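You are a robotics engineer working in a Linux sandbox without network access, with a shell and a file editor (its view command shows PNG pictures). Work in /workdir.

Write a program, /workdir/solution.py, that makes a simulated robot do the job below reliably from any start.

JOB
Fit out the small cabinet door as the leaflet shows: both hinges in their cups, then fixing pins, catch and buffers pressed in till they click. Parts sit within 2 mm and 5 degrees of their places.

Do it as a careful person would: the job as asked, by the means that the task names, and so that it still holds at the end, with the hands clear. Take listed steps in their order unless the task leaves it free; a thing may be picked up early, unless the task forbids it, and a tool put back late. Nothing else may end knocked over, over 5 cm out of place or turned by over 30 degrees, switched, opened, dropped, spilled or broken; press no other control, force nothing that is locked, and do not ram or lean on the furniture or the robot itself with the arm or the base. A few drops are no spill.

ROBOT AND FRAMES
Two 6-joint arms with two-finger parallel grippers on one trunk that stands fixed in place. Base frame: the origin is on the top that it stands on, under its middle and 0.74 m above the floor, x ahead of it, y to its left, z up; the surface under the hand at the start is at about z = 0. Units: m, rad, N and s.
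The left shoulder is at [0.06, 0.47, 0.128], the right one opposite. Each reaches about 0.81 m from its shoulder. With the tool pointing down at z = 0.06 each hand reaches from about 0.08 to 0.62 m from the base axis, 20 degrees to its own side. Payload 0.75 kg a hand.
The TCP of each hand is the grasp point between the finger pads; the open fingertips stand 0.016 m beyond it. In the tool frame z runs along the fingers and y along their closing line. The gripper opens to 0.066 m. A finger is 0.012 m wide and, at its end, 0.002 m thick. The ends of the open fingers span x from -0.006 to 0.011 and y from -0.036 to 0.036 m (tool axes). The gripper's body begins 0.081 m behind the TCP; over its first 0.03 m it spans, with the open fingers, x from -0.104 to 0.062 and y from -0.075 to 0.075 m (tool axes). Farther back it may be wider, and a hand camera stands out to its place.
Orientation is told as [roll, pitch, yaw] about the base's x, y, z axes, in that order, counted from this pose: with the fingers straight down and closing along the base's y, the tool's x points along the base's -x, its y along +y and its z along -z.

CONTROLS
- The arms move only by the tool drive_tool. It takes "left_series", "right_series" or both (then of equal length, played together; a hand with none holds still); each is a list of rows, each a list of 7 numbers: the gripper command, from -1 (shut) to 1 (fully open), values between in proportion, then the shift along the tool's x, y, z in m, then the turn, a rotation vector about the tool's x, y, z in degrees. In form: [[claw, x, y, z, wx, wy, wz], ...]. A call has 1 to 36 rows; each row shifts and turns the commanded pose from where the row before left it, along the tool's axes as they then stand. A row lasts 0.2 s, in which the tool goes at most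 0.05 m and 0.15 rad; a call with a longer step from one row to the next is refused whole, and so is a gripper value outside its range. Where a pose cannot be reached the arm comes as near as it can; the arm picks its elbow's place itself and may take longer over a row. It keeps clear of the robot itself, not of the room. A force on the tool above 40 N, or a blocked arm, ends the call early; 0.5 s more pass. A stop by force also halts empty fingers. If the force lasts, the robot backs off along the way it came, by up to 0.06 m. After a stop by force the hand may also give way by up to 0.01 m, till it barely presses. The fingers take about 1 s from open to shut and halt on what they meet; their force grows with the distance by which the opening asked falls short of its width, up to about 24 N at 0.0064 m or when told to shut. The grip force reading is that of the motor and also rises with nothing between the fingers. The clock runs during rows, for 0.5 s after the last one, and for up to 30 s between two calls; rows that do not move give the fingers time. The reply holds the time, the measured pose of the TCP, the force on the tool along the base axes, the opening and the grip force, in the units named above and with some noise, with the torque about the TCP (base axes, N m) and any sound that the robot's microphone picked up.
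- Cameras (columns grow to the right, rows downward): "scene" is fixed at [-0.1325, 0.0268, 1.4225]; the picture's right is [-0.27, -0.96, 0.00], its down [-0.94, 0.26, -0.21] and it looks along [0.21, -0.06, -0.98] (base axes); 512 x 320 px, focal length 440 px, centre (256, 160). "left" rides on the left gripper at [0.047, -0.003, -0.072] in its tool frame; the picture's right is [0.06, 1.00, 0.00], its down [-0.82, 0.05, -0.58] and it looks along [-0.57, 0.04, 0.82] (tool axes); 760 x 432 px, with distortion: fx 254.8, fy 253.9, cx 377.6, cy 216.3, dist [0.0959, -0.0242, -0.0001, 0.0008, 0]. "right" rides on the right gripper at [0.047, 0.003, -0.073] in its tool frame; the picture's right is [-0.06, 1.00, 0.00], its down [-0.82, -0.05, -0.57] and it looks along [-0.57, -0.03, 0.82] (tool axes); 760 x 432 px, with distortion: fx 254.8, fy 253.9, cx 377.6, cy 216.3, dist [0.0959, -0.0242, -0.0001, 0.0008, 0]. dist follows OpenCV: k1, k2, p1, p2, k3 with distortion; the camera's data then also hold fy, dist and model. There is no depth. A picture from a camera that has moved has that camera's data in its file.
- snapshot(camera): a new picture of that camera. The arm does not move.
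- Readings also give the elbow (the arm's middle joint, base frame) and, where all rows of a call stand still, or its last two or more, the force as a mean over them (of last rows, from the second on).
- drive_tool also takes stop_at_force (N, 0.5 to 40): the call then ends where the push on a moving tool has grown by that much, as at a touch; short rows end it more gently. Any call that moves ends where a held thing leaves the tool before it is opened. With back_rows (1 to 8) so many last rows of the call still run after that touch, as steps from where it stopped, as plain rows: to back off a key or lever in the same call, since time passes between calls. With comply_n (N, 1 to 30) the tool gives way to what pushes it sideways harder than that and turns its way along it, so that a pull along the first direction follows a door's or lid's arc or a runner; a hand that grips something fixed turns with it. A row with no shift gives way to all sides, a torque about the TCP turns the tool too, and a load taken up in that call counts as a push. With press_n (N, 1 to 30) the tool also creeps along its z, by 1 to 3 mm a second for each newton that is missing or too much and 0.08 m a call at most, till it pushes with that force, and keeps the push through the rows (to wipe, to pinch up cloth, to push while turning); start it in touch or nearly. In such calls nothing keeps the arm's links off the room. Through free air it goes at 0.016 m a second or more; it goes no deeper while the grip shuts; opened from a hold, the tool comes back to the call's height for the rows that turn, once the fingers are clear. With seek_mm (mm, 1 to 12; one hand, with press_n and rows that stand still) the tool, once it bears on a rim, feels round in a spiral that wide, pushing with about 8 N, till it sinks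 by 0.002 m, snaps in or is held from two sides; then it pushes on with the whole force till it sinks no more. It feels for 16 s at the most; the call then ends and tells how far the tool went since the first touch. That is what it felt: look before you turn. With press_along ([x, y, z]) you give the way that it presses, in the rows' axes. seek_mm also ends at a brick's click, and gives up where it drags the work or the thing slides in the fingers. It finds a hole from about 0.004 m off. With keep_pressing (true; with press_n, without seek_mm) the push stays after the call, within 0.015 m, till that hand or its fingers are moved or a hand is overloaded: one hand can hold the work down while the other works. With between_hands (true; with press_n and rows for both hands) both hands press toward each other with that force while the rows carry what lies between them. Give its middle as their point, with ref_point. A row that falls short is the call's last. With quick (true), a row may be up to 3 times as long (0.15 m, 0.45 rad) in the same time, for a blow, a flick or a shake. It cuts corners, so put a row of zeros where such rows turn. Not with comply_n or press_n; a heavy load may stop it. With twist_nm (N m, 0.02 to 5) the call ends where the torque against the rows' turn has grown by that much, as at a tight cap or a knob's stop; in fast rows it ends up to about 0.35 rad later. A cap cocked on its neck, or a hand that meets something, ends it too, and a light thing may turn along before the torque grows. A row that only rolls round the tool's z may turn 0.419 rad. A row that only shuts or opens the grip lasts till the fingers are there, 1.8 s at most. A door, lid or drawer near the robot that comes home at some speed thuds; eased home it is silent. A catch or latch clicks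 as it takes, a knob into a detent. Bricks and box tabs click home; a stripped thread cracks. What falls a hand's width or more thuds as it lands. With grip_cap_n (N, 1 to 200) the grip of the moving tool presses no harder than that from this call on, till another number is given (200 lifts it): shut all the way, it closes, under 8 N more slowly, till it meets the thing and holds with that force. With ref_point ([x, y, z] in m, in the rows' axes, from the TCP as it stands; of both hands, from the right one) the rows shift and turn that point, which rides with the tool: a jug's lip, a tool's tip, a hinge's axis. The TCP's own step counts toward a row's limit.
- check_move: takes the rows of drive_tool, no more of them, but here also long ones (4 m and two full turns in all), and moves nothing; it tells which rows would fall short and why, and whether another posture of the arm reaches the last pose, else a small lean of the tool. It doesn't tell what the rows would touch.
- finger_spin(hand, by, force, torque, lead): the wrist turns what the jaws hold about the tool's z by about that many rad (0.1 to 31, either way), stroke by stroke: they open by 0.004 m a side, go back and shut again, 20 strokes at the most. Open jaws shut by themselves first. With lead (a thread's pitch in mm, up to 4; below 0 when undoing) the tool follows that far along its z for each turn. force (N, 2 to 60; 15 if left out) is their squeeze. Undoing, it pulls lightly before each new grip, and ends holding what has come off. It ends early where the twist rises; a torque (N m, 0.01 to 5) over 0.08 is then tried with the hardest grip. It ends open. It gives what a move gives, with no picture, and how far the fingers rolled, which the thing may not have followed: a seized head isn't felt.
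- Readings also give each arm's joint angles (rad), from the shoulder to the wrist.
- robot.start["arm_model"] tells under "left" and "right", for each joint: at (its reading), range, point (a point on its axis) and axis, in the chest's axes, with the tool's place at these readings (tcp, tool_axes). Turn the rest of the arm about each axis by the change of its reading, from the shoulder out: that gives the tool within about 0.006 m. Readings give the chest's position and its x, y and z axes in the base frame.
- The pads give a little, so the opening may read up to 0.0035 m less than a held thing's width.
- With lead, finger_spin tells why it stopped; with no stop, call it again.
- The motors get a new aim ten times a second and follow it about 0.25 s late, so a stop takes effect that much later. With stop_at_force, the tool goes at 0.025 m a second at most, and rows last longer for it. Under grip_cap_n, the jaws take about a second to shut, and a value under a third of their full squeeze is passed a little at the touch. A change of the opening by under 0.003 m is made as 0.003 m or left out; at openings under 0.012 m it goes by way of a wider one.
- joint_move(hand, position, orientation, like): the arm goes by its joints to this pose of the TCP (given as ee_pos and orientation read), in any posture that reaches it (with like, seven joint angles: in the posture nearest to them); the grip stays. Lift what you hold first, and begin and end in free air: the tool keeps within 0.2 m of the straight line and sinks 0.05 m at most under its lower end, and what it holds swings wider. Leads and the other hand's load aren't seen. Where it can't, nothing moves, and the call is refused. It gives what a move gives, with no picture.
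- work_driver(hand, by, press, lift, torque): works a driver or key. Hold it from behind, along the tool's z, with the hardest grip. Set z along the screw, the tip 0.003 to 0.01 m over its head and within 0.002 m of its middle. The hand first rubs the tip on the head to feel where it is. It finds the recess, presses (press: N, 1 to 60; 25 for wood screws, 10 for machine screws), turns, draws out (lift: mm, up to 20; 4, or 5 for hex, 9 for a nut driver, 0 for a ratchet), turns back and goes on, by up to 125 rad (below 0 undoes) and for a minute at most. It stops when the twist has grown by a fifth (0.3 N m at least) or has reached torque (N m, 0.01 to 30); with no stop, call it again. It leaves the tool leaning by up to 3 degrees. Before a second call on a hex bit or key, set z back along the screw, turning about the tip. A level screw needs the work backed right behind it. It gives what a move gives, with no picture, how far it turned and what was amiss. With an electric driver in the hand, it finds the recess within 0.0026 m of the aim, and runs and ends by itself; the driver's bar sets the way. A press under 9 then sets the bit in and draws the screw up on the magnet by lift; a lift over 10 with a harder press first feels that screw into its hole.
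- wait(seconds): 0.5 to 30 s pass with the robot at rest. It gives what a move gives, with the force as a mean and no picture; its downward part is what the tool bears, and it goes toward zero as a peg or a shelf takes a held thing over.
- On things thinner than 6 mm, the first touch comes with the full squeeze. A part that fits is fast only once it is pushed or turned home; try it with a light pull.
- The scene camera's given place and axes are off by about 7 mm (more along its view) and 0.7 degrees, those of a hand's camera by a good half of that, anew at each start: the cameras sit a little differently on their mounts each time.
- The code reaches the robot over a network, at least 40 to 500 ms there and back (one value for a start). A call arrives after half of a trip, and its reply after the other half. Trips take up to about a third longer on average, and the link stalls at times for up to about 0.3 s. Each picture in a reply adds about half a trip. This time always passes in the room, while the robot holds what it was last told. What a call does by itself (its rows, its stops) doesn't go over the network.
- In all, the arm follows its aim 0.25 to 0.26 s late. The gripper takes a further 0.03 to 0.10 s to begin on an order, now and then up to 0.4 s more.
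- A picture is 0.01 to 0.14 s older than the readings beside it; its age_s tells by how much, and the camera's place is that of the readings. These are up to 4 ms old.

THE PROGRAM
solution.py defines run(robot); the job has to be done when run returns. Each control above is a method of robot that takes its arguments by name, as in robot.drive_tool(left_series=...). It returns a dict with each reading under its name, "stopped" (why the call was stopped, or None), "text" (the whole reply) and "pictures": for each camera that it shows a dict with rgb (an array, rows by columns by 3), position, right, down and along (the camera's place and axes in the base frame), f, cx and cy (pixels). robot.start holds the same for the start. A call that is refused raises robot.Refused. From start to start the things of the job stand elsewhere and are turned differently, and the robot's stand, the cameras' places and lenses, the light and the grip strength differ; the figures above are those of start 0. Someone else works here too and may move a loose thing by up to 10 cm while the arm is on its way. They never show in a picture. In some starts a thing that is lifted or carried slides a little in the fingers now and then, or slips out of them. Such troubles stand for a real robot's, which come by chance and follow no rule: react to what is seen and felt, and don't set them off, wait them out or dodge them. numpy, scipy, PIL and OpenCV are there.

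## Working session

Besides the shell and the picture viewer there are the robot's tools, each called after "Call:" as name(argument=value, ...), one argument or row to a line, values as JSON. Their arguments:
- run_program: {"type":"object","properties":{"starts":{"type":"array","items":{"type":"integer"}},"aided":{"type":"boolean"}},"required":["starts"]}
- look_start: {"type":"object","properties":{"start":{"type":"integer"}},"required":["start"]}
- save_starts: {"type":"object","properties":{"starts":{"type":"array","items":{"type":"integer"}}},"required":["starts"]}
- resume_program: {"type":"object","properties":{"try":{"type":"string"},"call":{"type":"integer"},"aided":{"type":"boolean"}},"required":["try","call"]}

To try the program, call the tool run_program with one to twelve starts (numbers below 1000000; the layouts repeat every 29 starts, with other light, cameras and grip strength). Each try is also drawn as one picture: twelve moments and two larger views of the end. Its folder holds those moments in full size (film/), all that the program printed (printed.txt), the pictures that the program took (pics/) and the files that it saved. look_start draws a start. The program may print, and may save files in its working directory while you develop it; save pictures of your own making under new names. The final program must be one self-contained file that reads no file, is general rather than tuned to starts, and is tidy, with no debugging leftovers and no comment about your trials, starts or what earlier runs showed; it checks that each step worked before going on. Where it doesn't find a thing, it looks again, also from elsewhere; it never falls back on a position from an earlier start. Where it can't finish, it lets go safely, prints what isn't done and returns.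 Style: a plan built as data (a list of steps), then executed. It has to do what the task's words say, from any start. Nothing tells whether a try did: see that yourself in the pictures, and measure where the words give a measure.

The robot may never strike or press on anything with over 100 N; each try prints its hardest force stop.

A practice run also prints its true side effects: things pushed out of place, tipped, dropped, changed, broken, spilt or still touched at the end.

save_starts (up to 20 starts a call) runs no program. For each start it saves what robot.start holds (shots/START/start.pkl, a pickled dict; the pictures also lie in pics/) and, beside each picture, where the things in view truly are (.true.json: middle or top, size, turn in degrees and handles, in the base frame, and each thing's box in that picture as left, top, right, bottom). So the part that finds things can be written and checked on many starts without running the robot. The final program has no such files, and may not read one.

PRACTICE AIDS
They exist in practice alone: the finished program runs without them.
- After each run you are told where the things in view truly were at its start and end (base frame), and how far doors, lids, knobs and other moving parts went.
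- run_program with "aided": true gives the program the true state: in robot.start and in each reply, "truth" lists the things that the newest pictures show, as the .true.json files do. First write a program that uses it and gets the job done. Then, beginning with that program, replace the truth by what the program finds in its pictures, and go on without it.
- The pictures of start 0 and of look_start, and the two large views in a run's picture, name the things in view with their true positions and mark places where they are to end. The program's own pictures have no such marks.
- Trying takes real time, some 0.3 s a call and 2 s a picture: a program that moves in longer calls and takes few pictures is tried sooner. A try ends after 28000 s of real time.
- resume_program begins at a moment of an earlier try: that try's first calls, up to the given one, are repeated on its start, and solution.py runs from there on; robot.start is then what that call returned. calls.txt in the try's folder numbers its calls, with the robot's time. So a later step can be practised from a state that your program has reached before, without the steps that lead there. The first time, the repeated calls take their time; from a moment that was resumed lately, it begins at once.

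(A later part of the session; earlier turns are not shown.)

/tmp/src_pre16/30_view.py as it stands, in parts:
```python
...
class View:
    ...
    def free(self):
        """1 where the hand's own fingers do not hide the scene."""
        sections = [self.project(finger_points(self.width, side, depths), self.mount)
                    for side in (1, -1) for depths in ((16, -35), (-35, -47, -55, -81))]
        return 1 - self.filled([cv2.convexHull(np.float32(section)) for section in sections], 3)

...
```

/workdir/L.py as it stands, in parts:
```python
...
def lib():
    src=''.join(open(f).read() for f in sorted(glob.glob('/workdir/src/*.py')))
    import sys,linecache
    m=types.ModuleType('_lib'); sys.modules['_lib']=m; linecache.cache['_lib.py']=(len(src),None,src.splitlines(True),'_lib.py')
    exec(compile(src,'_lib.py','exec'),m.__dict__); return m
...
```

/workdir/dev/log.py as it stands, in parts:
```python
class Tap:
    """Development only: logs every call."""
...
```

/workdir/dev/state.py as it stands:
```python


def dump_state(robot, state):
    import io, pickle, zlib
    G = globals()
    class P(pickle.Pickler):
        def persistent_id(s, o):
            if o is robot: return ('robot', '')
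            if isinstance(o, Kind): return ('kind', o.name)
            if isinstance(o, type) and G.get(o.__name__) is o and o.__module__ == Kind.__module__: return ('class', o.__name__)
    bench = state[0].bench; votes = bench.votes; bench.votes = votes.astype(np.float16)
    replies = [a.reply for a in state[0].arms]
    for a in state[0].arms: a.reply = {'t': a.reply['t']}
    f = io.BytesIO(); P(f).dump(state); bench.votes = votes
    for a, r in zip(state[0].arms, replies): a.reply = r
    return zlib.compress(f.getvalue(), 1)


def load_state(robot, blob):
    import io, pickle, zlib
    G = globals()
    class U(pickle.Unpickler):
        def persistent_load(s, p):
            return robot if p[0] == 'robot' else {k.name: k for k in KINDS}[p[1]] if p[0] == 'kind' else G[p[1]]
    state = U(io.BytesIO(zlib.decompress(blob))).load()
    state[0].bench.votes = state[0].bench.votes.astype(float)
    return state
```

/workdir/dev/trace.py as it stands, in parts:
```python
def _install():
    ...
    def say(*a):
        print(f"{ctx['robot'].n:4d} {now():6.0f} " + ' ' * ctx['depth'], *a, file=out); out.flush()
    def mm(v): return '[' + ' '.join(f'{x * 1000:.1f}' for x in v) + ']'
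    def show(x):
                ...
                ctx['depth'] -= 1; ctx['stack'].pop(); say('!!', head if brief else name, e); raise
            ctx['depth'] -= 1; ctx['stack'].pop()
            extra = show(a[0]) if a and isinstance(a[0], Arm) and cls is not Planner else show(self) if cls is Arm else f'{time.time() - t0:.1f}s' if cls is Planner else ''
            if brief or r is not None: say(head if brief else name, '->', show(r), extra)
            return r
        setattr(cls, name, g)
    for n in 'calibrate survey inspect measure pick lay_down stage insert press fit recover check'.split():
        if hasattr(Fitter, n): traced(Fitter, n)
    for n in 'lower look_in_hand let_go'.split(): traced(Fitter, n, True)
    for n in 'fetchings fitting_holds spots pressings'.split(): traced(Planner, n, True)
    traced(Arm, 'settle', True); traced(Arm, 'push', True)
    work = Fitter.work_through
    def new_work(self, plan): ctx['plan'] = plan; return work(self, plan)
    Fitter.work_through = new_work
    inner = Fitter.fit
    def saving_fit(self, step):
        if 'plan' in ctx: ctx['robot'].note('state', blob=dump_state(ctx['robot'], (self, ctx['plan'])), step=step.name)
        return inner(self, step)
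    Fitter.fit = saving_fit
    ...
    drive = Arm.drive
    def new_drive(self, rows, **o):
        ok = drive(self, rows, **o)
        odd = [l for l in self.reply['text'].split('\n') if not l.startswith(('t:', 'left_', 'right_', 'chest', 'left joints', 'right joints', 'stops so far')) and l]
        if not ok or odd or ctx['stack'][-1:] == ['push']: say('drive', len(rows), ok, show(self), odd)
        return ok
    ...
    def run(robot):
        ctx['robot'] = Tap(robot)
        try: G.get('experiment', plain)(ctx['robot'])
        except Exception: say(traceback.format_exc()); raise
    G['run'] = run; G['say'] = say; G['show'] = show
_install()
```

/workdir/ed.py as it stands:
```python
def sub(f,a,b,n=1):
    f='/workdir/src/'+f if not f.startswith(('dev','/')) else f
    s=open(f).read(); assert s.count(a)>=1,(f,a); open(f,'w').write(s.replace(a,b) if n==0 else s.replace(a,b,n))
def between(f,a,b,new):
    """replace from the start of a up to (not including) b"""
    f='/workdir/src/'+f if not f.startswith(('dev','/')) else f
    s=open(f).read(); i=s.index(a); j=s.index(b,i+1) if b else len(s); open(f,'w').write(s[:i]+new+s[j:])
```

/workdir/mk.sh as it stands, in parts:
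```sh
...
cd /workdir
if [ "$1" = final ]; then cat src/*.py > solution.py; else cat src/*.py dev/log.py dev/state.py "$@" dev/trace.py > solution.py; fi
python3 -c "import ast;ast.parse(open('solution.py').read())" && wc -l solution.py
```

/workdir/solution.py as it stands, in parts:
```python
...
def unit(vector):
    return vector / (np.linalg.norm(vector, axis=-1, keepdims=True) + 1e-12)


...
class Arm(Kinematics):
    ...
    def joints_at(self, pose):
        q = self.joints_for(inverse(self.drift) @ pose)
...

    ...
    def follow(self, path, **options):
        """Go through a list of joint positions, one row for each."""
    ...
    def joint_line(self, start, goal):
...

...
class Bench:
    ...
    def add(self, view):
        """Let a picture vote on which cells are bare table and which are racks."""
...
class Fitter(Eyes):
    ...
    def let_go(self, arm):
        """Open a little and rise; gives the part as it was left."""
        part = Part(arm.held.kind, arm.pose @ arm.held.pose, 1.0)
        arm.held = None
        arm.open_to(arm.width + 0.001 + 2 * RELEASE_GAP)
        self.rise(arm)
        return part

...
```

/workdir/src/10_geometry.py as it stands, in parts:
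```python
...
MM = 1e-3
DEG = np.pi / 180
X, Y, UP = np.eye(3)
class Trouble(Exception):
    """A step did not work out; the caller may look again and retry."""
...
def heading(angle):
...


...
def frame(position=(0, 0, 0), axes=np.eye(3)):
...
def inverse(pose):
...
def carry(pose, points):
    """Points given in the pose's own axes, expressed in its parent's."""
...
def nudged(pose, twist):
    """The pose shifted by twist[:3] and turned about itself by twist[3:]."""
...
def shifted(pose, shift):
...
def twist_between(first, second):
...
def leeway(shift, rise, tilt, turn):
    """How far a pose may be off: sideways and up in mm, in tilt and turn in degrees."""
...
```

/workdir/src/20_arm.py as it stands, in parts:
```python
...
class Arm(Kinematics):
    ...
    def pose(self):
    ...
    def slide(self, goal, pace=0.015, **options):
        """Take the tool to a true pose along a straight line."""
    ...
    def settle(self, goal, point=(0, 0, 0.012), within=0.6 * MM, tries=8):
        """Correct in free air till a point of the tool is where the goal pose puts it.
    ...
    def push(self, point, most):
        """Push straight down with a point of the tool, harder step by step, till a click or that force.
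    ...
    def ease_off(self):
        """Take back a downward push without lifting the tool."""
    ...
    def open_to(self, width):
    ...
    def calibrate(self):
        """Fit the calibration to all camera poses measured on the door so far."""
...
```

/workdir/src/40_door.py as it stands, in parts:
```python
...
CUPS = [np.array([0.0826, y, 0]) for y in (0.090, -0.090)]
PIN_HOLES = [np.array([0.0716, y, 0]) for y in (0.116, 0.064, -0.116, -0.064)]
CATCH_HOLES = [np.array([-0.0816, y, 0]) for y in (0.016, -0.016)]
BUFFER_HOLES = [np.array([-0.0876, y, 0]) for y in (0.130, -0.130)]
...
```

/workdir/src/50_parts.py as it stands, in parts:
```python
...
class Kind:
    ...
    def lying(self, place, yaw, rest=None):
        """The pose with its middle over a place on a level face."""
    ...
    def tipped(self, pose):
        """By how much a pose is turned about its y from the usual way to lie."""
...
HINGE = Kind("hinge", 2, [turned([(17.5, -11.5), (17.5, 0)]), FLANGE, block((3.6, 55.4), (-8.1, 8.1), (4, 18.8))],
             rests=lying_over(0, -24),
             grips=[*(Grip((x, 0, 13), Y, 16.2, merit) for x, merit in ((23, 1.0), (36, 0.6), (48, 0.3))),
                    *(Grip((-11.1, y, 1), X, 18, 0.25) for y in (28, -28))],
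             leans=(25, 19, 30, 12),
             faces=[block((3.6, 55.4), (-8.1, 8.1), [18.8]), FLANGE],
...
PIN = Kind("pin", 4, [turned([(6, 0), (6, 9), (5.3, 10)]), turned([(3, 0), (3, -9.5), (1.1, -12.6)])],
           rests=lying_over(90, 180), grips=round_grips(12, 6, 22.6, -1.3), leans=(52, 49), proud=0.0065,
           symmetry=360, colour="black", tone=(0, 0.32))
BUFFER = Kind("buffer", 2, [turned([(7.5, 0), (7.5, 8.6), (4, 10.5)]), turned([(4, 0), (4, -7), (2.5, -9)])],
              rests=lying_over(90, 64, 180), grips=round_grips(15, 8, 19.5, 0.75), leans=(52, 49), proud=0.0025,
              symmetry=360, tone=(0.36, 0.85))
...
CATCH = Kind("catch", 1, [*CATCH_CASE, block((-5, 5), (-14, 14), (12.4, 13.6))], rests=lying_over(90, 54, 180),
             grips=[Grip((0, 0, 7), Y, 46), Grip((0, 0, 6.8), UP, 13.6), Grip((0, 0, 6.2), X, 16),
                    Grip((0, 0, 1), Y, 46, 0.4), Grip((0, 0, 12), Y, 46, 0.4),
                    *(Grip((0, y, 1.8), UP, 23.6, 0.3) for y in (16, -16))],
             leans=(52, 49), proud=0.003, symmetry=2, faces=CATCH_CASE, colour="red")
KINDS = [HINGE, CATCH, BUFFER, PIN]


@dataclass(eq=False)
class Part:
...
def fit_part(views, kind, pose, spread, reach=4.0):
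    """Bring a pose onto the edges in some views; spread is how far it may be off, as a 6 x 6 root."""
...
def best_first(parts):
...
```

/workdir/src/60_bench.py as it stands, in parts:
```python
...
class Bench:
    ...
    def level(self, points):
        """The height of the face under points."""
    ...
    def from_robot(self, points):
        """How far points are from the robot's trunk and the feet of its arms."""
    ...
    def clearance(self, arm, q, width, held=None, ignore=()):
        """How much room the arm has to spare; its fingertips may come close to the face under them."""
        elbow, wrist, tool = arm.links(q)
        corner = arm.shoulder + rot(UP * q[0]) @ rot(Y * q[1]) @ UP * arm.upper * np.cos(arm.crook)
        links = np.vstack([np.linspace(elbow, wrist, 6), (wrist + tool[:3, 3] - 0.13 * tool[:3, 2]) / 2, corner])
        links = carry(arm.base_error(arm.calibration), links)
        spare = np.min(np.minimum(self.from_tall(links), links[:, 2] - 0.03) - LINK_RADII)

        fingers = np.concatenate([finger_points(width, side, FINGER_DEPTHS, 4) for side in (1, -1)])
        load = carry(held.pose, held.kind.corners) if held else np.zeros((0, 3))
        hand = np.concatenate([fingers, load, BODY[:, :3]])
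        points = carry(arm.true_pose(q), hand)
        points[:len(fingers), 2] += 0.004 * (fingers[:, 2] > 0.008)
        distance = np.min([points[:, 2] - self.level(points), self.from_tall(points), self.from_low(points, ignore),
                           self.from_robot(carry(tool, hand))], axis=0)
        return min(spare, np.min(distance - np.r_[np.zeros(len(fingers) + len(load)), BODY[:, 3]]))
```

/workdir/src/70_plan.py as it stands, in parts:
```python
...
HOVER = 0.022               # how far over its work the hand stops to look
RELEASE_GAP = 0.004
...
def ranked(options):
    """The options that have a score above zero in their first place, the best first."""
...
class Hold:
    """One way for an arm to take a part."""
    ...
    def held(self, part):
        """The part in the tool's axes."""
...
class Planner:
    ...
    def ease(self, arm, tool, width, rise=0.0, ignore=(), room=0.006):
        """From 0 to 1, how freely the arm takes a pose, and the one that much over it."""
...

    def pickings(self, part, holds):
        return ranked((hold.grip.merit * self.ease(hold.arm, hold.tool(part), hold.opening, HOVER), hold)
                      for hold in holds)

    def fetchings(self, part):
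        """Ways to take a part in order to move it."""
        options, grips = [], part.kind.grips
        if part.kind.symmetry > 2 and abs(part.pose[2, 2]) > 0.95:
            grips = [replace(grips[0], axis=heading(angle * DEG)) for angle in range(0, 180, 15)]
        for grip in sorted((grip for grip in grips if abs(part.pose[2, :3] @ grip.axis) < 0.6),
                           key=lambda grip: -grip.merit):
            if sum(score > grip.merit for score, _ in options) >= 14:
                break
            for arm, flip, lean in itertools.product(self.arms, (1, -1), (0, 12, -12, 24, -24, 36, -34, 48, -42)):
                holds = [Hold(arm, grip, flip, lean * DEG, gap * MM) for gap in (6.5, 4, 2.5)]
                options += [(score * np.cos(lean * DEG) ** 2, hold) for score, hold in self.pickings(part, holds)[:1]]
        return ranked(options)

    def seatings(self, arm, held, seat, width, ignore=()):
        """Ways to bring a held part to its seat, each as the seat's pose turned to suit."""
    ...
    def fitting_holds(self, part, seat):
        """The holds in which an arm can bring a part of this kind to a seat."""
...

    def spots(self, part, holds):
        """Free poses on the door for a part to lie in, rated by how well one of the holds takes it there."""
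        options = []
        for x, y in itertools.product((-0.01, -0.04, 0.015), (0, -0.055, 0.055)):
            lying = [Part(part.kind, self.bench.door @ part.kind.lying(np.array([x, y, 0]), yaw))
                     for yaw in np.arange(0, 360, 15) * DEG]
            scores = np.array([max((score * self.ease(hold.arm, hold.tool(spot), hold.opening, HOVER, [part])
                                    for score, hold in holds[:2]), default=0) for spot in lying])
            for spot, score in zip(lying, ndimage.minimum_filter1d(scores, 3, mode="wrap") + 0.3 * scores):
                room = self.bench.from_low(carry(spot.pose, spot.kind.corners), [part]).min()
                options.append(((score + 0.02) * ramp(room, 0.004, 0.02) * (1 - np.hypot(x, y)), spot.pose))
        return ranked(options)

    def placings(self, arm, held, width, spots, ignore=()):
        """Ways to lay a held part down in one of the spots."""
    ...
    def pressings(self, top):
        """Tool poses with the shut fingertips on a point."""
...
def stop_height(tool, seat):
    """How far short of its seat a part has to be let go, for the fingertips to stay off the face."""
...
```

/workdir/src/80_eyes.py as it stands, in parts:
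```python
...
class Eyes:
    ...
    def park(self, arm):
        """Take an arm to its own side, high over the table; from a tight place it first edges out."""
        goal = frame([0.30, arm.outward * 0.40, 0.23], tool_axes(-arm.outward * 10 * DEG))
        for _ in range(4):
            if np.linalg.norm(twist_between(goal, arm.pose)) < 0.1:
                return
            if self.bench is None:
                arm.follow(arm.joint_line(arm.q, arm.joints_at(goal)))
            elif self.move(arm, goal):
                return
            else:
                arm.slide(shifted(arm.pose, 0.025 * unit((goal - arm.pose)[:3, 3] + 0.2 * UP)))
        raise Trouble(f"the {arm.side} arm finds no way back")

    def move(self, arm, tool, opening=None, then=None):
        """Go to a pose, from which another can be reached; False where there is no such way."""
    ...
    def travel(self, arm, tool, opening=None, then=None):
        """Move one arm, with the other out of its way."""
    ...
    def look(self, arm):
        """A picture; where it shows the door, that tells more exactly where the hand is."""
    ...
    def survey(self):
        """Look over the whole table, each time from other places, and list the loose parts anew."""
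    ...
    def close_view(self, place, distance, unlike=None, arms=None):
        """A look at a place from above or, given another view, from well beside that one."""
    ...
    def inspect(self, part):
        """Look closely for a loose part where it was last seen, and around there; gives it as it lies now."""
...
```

```bash
cd /workdir && cat > e_tmp.py <<'E'
from ed import *
sub('60_bench.py',"self.from_robot(carry(tool, hand))], axis=0)","self.from_robot(points) + 0.005, self.from_robot(carry(tool, hand))], axis=0)")
sub('60_bench.py','''"""How much room the arm has to spare; its fingertips may come close to the face under them."""''',
'''"""How much room the arm has to spare; its fingertips may come close to the face under them.

        The robot keeps off itself by its readings, so that room is needed in the read pose too.
        """''')
E
python3 e_tmp.py; cat > src/90_work.py <<'E'


# ---------------------------------------------------------------- the work

FINGERTIP = np.array([3, 0, 16]) * MM
FLANGE_MIDDLE = np.array([-11, 0, 2.5]) * MM
HARDEST_PUSH = 35
ATTEMPTS = 9


@dataclass(eq=False)
class Step:
    name: str
    kind: Kind
    seat: np.ndarray        # in the door's axes
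    force: float            # how hard it is pushed at first, N
    through: "Step" = None  # the hinge that a pin goes through
    part: Part = None       # what has been set into its hole
    heard: int = 0          # the clicks that had been heard before that
    presses: int = 0
    attempts: int = 0
    done: bool = False


def make_plan():
    """The leaflet's steps, in its order."""
    hinges = [Step(f"hinge {n + 1}", HINGE, frame(cup), 7) for n, cup in enumerate(CUPS)]
    pins = [Step(f"fixing pin {n + 1}", PIN, frame(hole + UP * 0.0025), 26, hinges[n // 2])
            for n, hole in enumerate(PIN_HOLES)]
    catch = Step("catch", CATCH, frame(np.mean(CATCH_HOLES, axis=0)), 32)
    buffers = [Step(f"buffer {n + 1}", BUFFER, frame(hole), 28) for n, hole in enumerate(BUFFER_HOLES)]
    return [*hinges, *pins, catch, *buffers]


class Hands(Eyes):
    """Takes parts up and puts them down."""

    def __init__(self, robot):
        super().__init__(robot)
        self.snags = []         # places at which a part could not be taken

    def snags_at(self, part):
        return sum(np.linalg.norm(place - part.place) < 0.015 for place in self.snags)

    def lower(self, arm, goal, pace=0.004, firm=5.0, within=0.001):
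        """Go down to a pose with care, unless something bears the hand; gives how far over it that has ended."""
        for _ in range(4):
            arm.slide(goal, pace, stop_at_force=22)
            self.check_grip(arm)
            if arm.pose[2, 3] - goal[2, 3] < within or arm.force[2] > firm:
                break
        return arm.pose[2, 3] - goal[2, 3]

    def rise(self, arm, height=0.03):
        goal = shifted(arm.pose, UP * height)
        arm.slide(goal, 0.008)
        if goal[2, 3] - arm.pose[2, 3] > 0.006:
            arm.slide(goal)
        self.check_grip(arm)

    def check_grip(self, arm):
        """Where the held part has gone from the fingers, it is to be looked for under them."""
        if arm.held and arm.width < 0.002:
            kind, place, arm.held = arm.held.kind, arm.pose[:3, 3] * [1, 1, 0], None
            self.bench.loose.append(Part(kind, kind.lying(place + UP * self.bench.level(place), 0), 1.0))
            raise Trouble(f"the {kind.name} slipped out of the fingers")

    def pick(self, part, holds):
        """Take a part in the first of the holds that an arm gets to; gives that arm."""
        skipped = 3 * self.snags_at(part) % max(len(holds), 1)
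        self.snags.append(part.place)
        for hold in (holds[skipped:] + holds[:skipped])[:50]:
            if self.travel(hold.arm, shifted(hold.tool(part), UP * HOVER), hold.opening, hold.tool(part)):
                break
        else:
            raise Trouble(f"no hand gets at the {part.kind.name}")
        arm = hold.arm
        doubt = leeway(1, 0.7, 1, 3) if self.bench.level(part.place) else leeway(2.5, 1, 2, 5)
        seen = fit_part([self.look(arm)], part.kind, part.pose, doubt, 8)
        if seen.match < 0.3:
            raise Trouble(f"the {part.kind.name} has moved")
        part.pose = seen.pose
        tool = hold.tool(part)
        for height, within in ((HOVER - 0.006, 1.0 * MM), (0.003, 0.8 * MM)):
            arm.settle(shifted(tool, UP * height), within=within, tries=3)
            stop = shifted(tool, UP * (0.004 if height > 0.004 else 0))
            if self.lower(arm, stop, within=0.0015) > 0.0025:
                raise Trouble(f"something keeps the fingers from the {part.kind.name}")
        if arm.force[2] > 5:
            arm.slide(shifted(arm.pose, UP * 0.0008))
        arm.open_to(0)
        if not -0.004 < arm.width - hold.grip.width * MM < 0.002:
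            raise Trouble(f"the fingers did not close on the {part.kind.name} as they should")
        arm.held = hold.held(part)
        arm.held.pose = arm.grasp = shifted(arm.held.pose, (inverse(arm.pose) @ tool)[:3, 3] * [1, 0, 1])
        self.bench.loose.remove(part)
        self.snags = [place for place in self.snags if np.linalg.norm(place - part.place) > 0.03]
        self.rise(arm)
        return arm

    def look_in_hand(self, arm):
        """See where the hand is over the door, and how the part sits in its fingers, in which it may have slid."""
        self.check_grip(arm)
        view, kind = self.look(arm), arm.held.kind
        tool = view.pose @ inverse(view.mount)
        doubt = np.kron(np.eye(2), tool[:3, :3]) @ np.diag([2 * MM, 0.8 * MM, 2 * MM, 1 * DEG, 3 * DEG, 1 * DEG])
        seen = fit_part([view], kind, tool @ arm.grasp, doubt, 8)
        if seen.match < 0.2:
            slides = [nudged(tool, np.r_[-UP * drop, tool[:3, 1] * turn * DEG]) @ arm.grasp
                      for drop in (0, 0.003, 0.006) for turn in (0, -12, 12)]
            slid = best_first([fit_part([view], kind, pose, doubt, 8) for pose in slides])[0]
            if slid.match > 0.32:
                seen, arm.grasp = slid, inverse(tool) @ slid.pose
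        if seen.match > 0.25:
            arm.held.pose = inverse(tool) @ seen.pose
        return seen.match

    def let_go(self, arm):
        """Open a little and rise; gives the part as it was left."""
        arm.ease_off()
        part = Part(arm.held.kind, arm.pose @ arm.held.pose, 1.0)
        arm.held = None
        arm.open_to(arm.width + 0.001 + 2 * RELEASE_GAP)
        return part

    def touch_down(self, arm, tool):
        """Lower the held part from a pose onto what is under it; gives how far over the level face it rests."""
        part = Part(arm.held.kind, tool @ arm.held.pose)
        tool = shifted(tool, UP * (self.bench.level(part.place) - part.bottom))
        if self.lower(arm, tool) < 0.001 or arm.force[2] < 5:
            self.lower(arm, shifted(tool, -UP * 0.004), 0.002, firm=4)
        return arm.pose[2, 3] - tool[2, 3]

    def lay_down(self, arm, spots):
        """Lay the held part on the door, in the best of the spots that the arm gets to and finds free."""
        for last in (False, False, True):
            for _, spot in self.planner.placings(arm, arm.held, arm.width, spots)[:12]:
                tool = spot @ inverse(arm.held.pose)
                if self.travel(arm, shifted(tool, UP * HOVER), then=tool):
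                    break
            else:
                raise Trouble(f"the {arm.held.kind.name} cannot be laid on the door")
            self.look_in_hand(arm)
            if self.touch_down(arm, tool) < 0.006 or last:
                break
            self.rise(arm)
            spots = [(score, other) for score, other in spots if np.linalg.norm((other - spot)[:2, 3]) > 0.035]
        return self.leave(arm)

    def leave(self, arm):
        part = self.let_go(arm)
        self.bench.loose.append(part)
        self.rise(arm)
        return part

    def recover(self):
        """Get each hand empty and out of the way."""
        def back_off(arm):
            if not arm.held and arm.opening == 0 and arm.width > 0.002:
                arm.open_to(arm.width + 2 * RELEASE_GAP)
            if arm.pose[2, 3] < 0.07:
                self.rise(arm)

        def lay_aside(arm):
            if arm.held:
                self.lay_down(arm, self.planner.spots(arm.held, []))

        def set_down(arm):
            if arm.held:
                self.touch_down(arm, arm.pose)
                self.leave(arm)

        for remedy, arm in itertools.product((self.check_grip, back_off, lay_aside, set_down, self.park), self.arms):
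            try:
                remedy(arm)
            except Trouble as trouble:
                print(trouble)


class Fitter(Hands):
    """Carries out the steps."""

    @property
    def clicks(self):
        return sum(arm.clicks for arm in self.arms)

    def find(self, kind):
        """A loose part of this kind: one that is on the door already, else the clearest."""
        if not any(part.kind is kind and self.snags_at(part) < 3 for part in self.bench.loose):
            self.survey()
        parts = [part for part in self.bench.loose if part.kind is kind]
        if not parts:
            raise Trouble(f"no loose {kind.name} is to be seen")
        return self.inspect(max(parts, key=lambda part: part.match + (self.bench.level(part.place) > 0)
                                - 0.2 * self.snags_at(part)))

    def stage(self, part, fitting_holds):
        """Move a part onto the door, turned so that a hand can take it to fit it."""
        spots = self.planner.spots(part, fitting_holds)
        options = [(0, None)]
        for score, hold in self.planner.fetchings(part)[:80]:
            handy = 0.3
            if score > max(option[0] for option in options):
                ways = self.planner.placings(hold.arm, hold.held(part), hold.grip.width * MM, spots, [part])
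                handy = min(ways[0][0], 1) ** 0.5 if ways else 0
            options.append((score * handy, hold))
        return self.lay_down(self.pick(part, [hold for _, hold in ranked(options)]), spots)

    def insert(self, arm, seat):
        """Set the held part into its hole as far as it goes freely, and let go."""
        kind = arm.held.kind

        def tool(height):
            return shifted(goal, UP * height) @ inverse(arm.held.pose)

        for _, goal in self.planner.seatings(arm, arm.held, seat, arm.width)[:8]:
            if self.travel(arm, tool(kind.depth + 0.012), then=tool(0)):
                break
        else:
            raise Trouble(f"the {kind.name} cannot be brought to its place")
        for attempt in range(6):
            aim = 0.0013 * heading(attempt * np.pi / 2) * (attempt > 1)
            for height in (0.004, 0.003):
                self.look_in_hand(arm)
                arm.settle(shifted(tool(kind.depth + height), aim), carry(arm.held.pose, -UP * kind.depth))
            end = max(kind.proud, stop_height(tool(0), goal))
            if all(self.lower(arm, shifted(tool(height), aim), 0.002, firm=9, within=0.0015) < 0.003
                   for height in (max(end, kind.depth - 0.006), end)):
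                return replace(self.let_go(arm), pose=goal)
            arm.slide(tool(kind.depth + 0.006), 0.004)
        raise Trouble(f"the {kind.name} does not find its hole")

    def set_in(self, step):
        """Find a part for the step, lay it right for the hand if need be, and set it into its hole."""
        seat = self.bench.door @ step.seat
        part = self.find(step.kind)
        holds = self.planner.fitting_holds(part, seat)
        for _ in range(3):
            if ways := self.planner.direct_holds(part, holds):
                arm = self.pick(part, [hold for _, hold in ways])
                step.heard, step.presses = self.clicks, 0
                step.part = self.insert(arm, seat)
                self.bench.fitted.append(step.part)
                return self.rise(arm)
            part = self.inspect(self.stage(part, holds))
        raise Trouble(f"the {step.kind.name} does not come to lie right")

    def press(self, part, force):
        """Push a part home with the shut fingertips; gives how far it still stands out."""
        top = carry(part.pose, FLANGE_MIDDLE if part.kind is HINGE else UP * part.kind.top)
        for _, arm, tool in self.planner.pressings(top + UP * part.kind.proud)[:12]:
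            if self.travel(arm, shifted(tool, UP * 0.025), 0.0, tool):
                break
        else:
            raise Trouble(f"no hand gets over the {part.kind.name}")
        self.look(arm)
        arm.slide(shifted(tool, UP * 0.009))
        self.look(arm)
        for _ in range(3):
            if arm.settle(shifted(tool, UP * 0.005), FINGERTIP) < 0.0013:
                break
        clicks = arm.clicks
        self.lower(arm, shifted(tool, -UP * 0.001), 0.002, within=0.003)
        fingertip = carry(inverse(tool), top + UP * part.kind.proud)
        reached = arm.push(fingertip, force if arm.clicks == clicks else 0)
        self.rise(arm)
        return reached[2] - top[2]

    def check(self, step):
        """Look, if need be twice, whether a part stands in its hole; if not, it counts as loose again."""
        part, view = step.part, None
        for _ in range(2):
            view = self.close_view(part.place, 0.125 + 1.2 * part.kind.radius, unlike=view)
            seen = fit_part([view], part.kind, shifted(part.pose, UP * part.kind.proud), leeway(1.5, 1, 2, 3), 6)
            off = twist_between(part.pose, seen.pose)
            askew = part.kind is HINGE and abs(off[5]) > 4 * DEG
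            if seen.match > 0.35 and np.linalg.norm(off[:2]) < 0.003 and not askew:
                return
        self.bench.fitted.remove(part)
        self.bench.loose.append(replace(seen, match=1.0))
        step.part, step.done = None, False
        raise Trouble(f"the {part.kind.name} does not stand in its hole")

    def fit(self, step, plan):
        """Carry out one step, or what is left of it."""
        if step.part is None:
            if step.through and not any(other.done and other.through is step.through for other in plan):
                self.check(step.through)
            self.set_in(step)
        growth = 1 if step.kind is HINGE else 4
        left = self.press(step.part, min(step.force + growth * step.presses, HARDEST_PUSH))
        step.presses += 1
        if step.kind is HINGE or self.clicks == step.heard:
            self.check(step)
            if left > 0.003 or step.kind is not HINGE and (step.presses < 4 or left > 0.0015):
                raise Trouble(f"the {step.kind.name} has not gone home")
            if step.kind is not HINGE:
                print(f"{step.name}: it is as deep as it should be, but no click was heard")
        step.done = True

    def work_through(self, plan):
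        """Do the first step that is still open, over and over, till all are done or one has failed too often."""
        for _ in range(ATTEMPTS * len(plan)):
            step = next((step for step in plan if not step.done), None)
            if step is None or step.attempts == ATTEMPTS:
                return
            step.attempts += 1
            try:
                self.fit(step, plan)
            except Trouble as trouble:
                print(f"{step.name}: {trouble}")
                self.recover()


def run(robot):
    fitter, plan = Fitter(robot), make_plan()
    try:
        fitter.calibrate()
        fitter.survey()
        fitter.work_through(plan)
    except Trouble as trouble:
        print(trouble)
    fitter.recover()
    undone = [step.name for step in plan if not step.done]
    print("Not done: " + ", ".join(undone) if undone else "The door is fitted out.")
E
cat > e_tmp.py <<'E'
from ed import *
sub('90_work.py','''"""Open a little and rise; gives the part as it was left."""''','''"""Open a little; gives the part as it was left."""''')
sub('70_plan.py','''    def spots(self''','''    def direct_holds(self, part, fitting_holds):
        """Those of the holds that take a part from the door as it lies, leaning to suit where it is tipped."""
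        if not self.bench.level(part.place) or abs(part.pose[2, 1]) > 0.15:
            return []
        holds = [(score, replace(hold, lean=hold.lean + part.kind.tipped(part.pose))) for score, hold in fitting_holds]
        eases = [self.ease(hold.arm, hold.tool(part), hold.opening, HOVER) for _, hold in holds]
        return ranked((score * ease, hold) for (score, hold), ease in zip(holds, eases) if ease > 0.2)

    def spots(self''')
between('70_plan.py',"    def pickings(","    def fetchings","")
sub('70_plan.py','''                options += [(score * np.cos(lean * DEG) ** 2, hold) for score, hold in self.pickings(part, holds)[:1]]
''','''                merit = grip.merit * np.cos(lean * DEG) ** 2
                options += ranked((merit * self.ease(arm, hold.tool(part), hold.opening, HOVER), hold)
                                  for hold in holds)[:1]
''')
f='dev/trace.py'
sub(f,"def saving_fit(self, step):","def saving_fit(self, step, plan):")
sub(f,"return inner(self, step)","return inner(self, step, plan)")
sub(f,"def new_drive(self, rows, **o):","def new_drive(self, rows, **o):\n        watch()")
sub(f,"'lower look_in_hand let_go'","'lower look_in_hand let_go touch_down'")
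sub(f,"'fetchings fitting_holds spots pressings'","'fetchings fitting_holds direct_holds spots pressings'")
sub(f,"    def mm(v):",'''    import signal, faulthandler
    def bark(*a): raise RuntimeError('watchdog')
    def watch():
        try: signal.signal(signal.SIGVTALRM, bark); signal.setitimer(signal.ITIMER_VIRTUAL, 400)
        except ValueError: pass
    def mm(v):''')
sub(f,"        ctx['robot'] = Tap(robot)\n",'''        ctx['robot'] = Tap(robot)
        faulthandler.dump_traceback_later(3900, exit=True, file=out)
        try: signal.signal(signal.SIGALRM, bark); signal.alarm(3600)
        except ValueError: say('no alarm')
''')
sub(f,"except Exception: say(traceback.format_exc()); raise","except Exception: say(traceback.format_exc()); raise\n        finally: faulthandler.cancel_dump_traceback_later()")
E
python3 e_tmp.py; ./mk.sh; grep -n "while " src/*.py; python3 - <<'E'
import sys; sys.path.insert(0,'/workdir')
from L import *
S=lib()
for k in S.KINDS:
  for r in k.rests:
    flat=S.Part(k,k.lying(np.zeros(3),0.3)); t=S.Part(k,k.lying(np.zeros(3),0.3,r))
    h=S.Hold(None,k.grips[0],1,k.leans[0]*S.DEG,0.0065); h2=S.replace(h,lean=h.lean+k.tipped(t.pose))
    print(k.name,round(k.tipped(t.pose)/S.DEG),round(h2.lean/S.DEG),(S.twist_between(h.held(flat).pose,h2.held(t).pose)*[1e3,1e3,1e3,57,57,57]).round(1))
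E
```

```text
2023 solution.py
hinge 0 25 [0. 0. 0. 0. 0. 0.]
hinge -24 1 [-1.7 -0.   0.  -0.  -0.   0. ]
catch 0 52 [0. 0. 0. 0. 0. 0.]
catch -36 16 [-2.5  0.   0.   0.   0.  -0. ]
catch 90 142 [ 6.3 -0.   0.   0.   0.   0. ]
buffer 0 52 [0. 0. 0. 0. 0. 0.]
buffer -26 26 [-1.8  0.   0.   0.  -0.   0. ]
buffer 90 142 [6.3 0.  0.  0.  0.  0. ]
pin 0 52 [0. 0. 0. 0. 0. 0.]
pin 90 142 [ 6.   0.  -0.2  0.   0.   0. ]
```

```bash
cd /workdir && cat > e_tmp.py <<'E'
from ed import *
f='90_work.py'
between(f,"        for height, within in ((HOVER","                raise Trouble(f\"something keeps",'''        for pause, stop, within in ((HOVER - 0.006, 0.004, 1.0 * MM), (0.003, 0.0, 0.8 * MM)):
            arm.settle(shifted(tool, UP * pause), within=within, tries=3)
            if self.lower(arm, shifted(tool, UP * stop), within=0.0015) > 0.0025:
''')
sub(f,"        arm.open_to(0)\n        if not -0.004","        if not arm.open_to(0):\n            arm.open_to(0)\n        if not -0.004")
sub('80_eyes.py','''        for _ in range(4):
            if np.linalg.norm(twist_between(goal, arm.pose)) < 0.1:
                return
            if self.bench is None:
                arm.follow(arm.joint_line(arm.q, arm.joints_at(goal)))
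            elif self.move(arm, goal):
                return
            else:
                arm.slide(shifted(arm.pose, 0.025 * unit((goal - arm.pose)[:3, 3] + 0.2 * UP)))
''','''        if np.linalg.norm(twist_between(goal, arm.pose)) < 0.1:
            return
        if self.bench is None:
            arm.follow(arm.joint_line(arm.q, arm.joints_at(goal)))
            return
        for _ in range(4):
            if self.move(arm, goal):
                return
            arm.slide(shifted(arm.pose, 0.025 * unit((goal - arm.pose)[:3, 3] + 0.2 * UP)))
''')
E
python3 e_tmp.py; ./mk.sh; python3 -m pyflakes solution.py 2>/dev/null | head; cat replay.py | head -40; python3 - <<'E'
import symtable,builtins,glob
src=''.join(open(f).read() for f in sorted(glob.glob('/workdir/src/*.py')))
t=symtable.symtable(src,'x','exec'); G={s.get_name() for s in t.get_symbols() if s.is_assigned() or s.is_imported() or s.is_namespace()}
used=set()
def walk(t):
    for s in t.get_symbols():
        if s.is_global() and s.is_referenced(): used.add(s.get_name())
    for c in t.get_children(): walk(c)
walk(t)
print('undefined',[n for n in used if n not in G and not hasattr(builtins,n)]); print('unused',G-used)
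E
```

```text
2023 solution.py
"""Replays a run's replies into the current source (as long as the calls agree)."""
from L import *
import sys,faulthandler
class Fake:
    class Refused(Exception): pass
    def __init__(s,L):
        s.L=[e for e in L if not e[0].startswith('note:')]; s.i=0; s.start=s.out()
    def out(s):
        o=dict(s.L[s.i][2]); o['pictures']={c:pic(p) for c,p in o.get('pictures',{}).items()}; s.i+=1; return o
    def __getattr__(s,name):
        def call(**kw):
            if s.i>=len(s.L): raise SystemExit('log is at its end at call %d'%s.i)
            assert s.L[s.i][0]==name,(s.i,name,s.L[s.i][0]); return s.out()
        return call
if __name__=='__main__':
    faulthandler.dump_traceback_later(40,exit=True)
    S=lib(); r=Fake(load(sys.argv[1])); S.run(r)
undefined []
unused {'run', 'KINDS'}
```

```bash
cd /workdir && python3 - <<'E'
from ed import *
sub('50_parts.py',"KINDS = [HINGE, CATCH, BUFFER, PIN]\n","")
sub('dev/state.py',"def dump_state(","KINDS = [HINGE, CATCH, BUFFER, PIN]\n\n\ndef dump_state(")
E
grep -n "KINDS" *.py | grep -v solution | head; ./mk.sh
```

```text
L.py:68:def KIND(S,name): return {k.name:k for k in S.KINDS}[name]
2025 solution.py
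```

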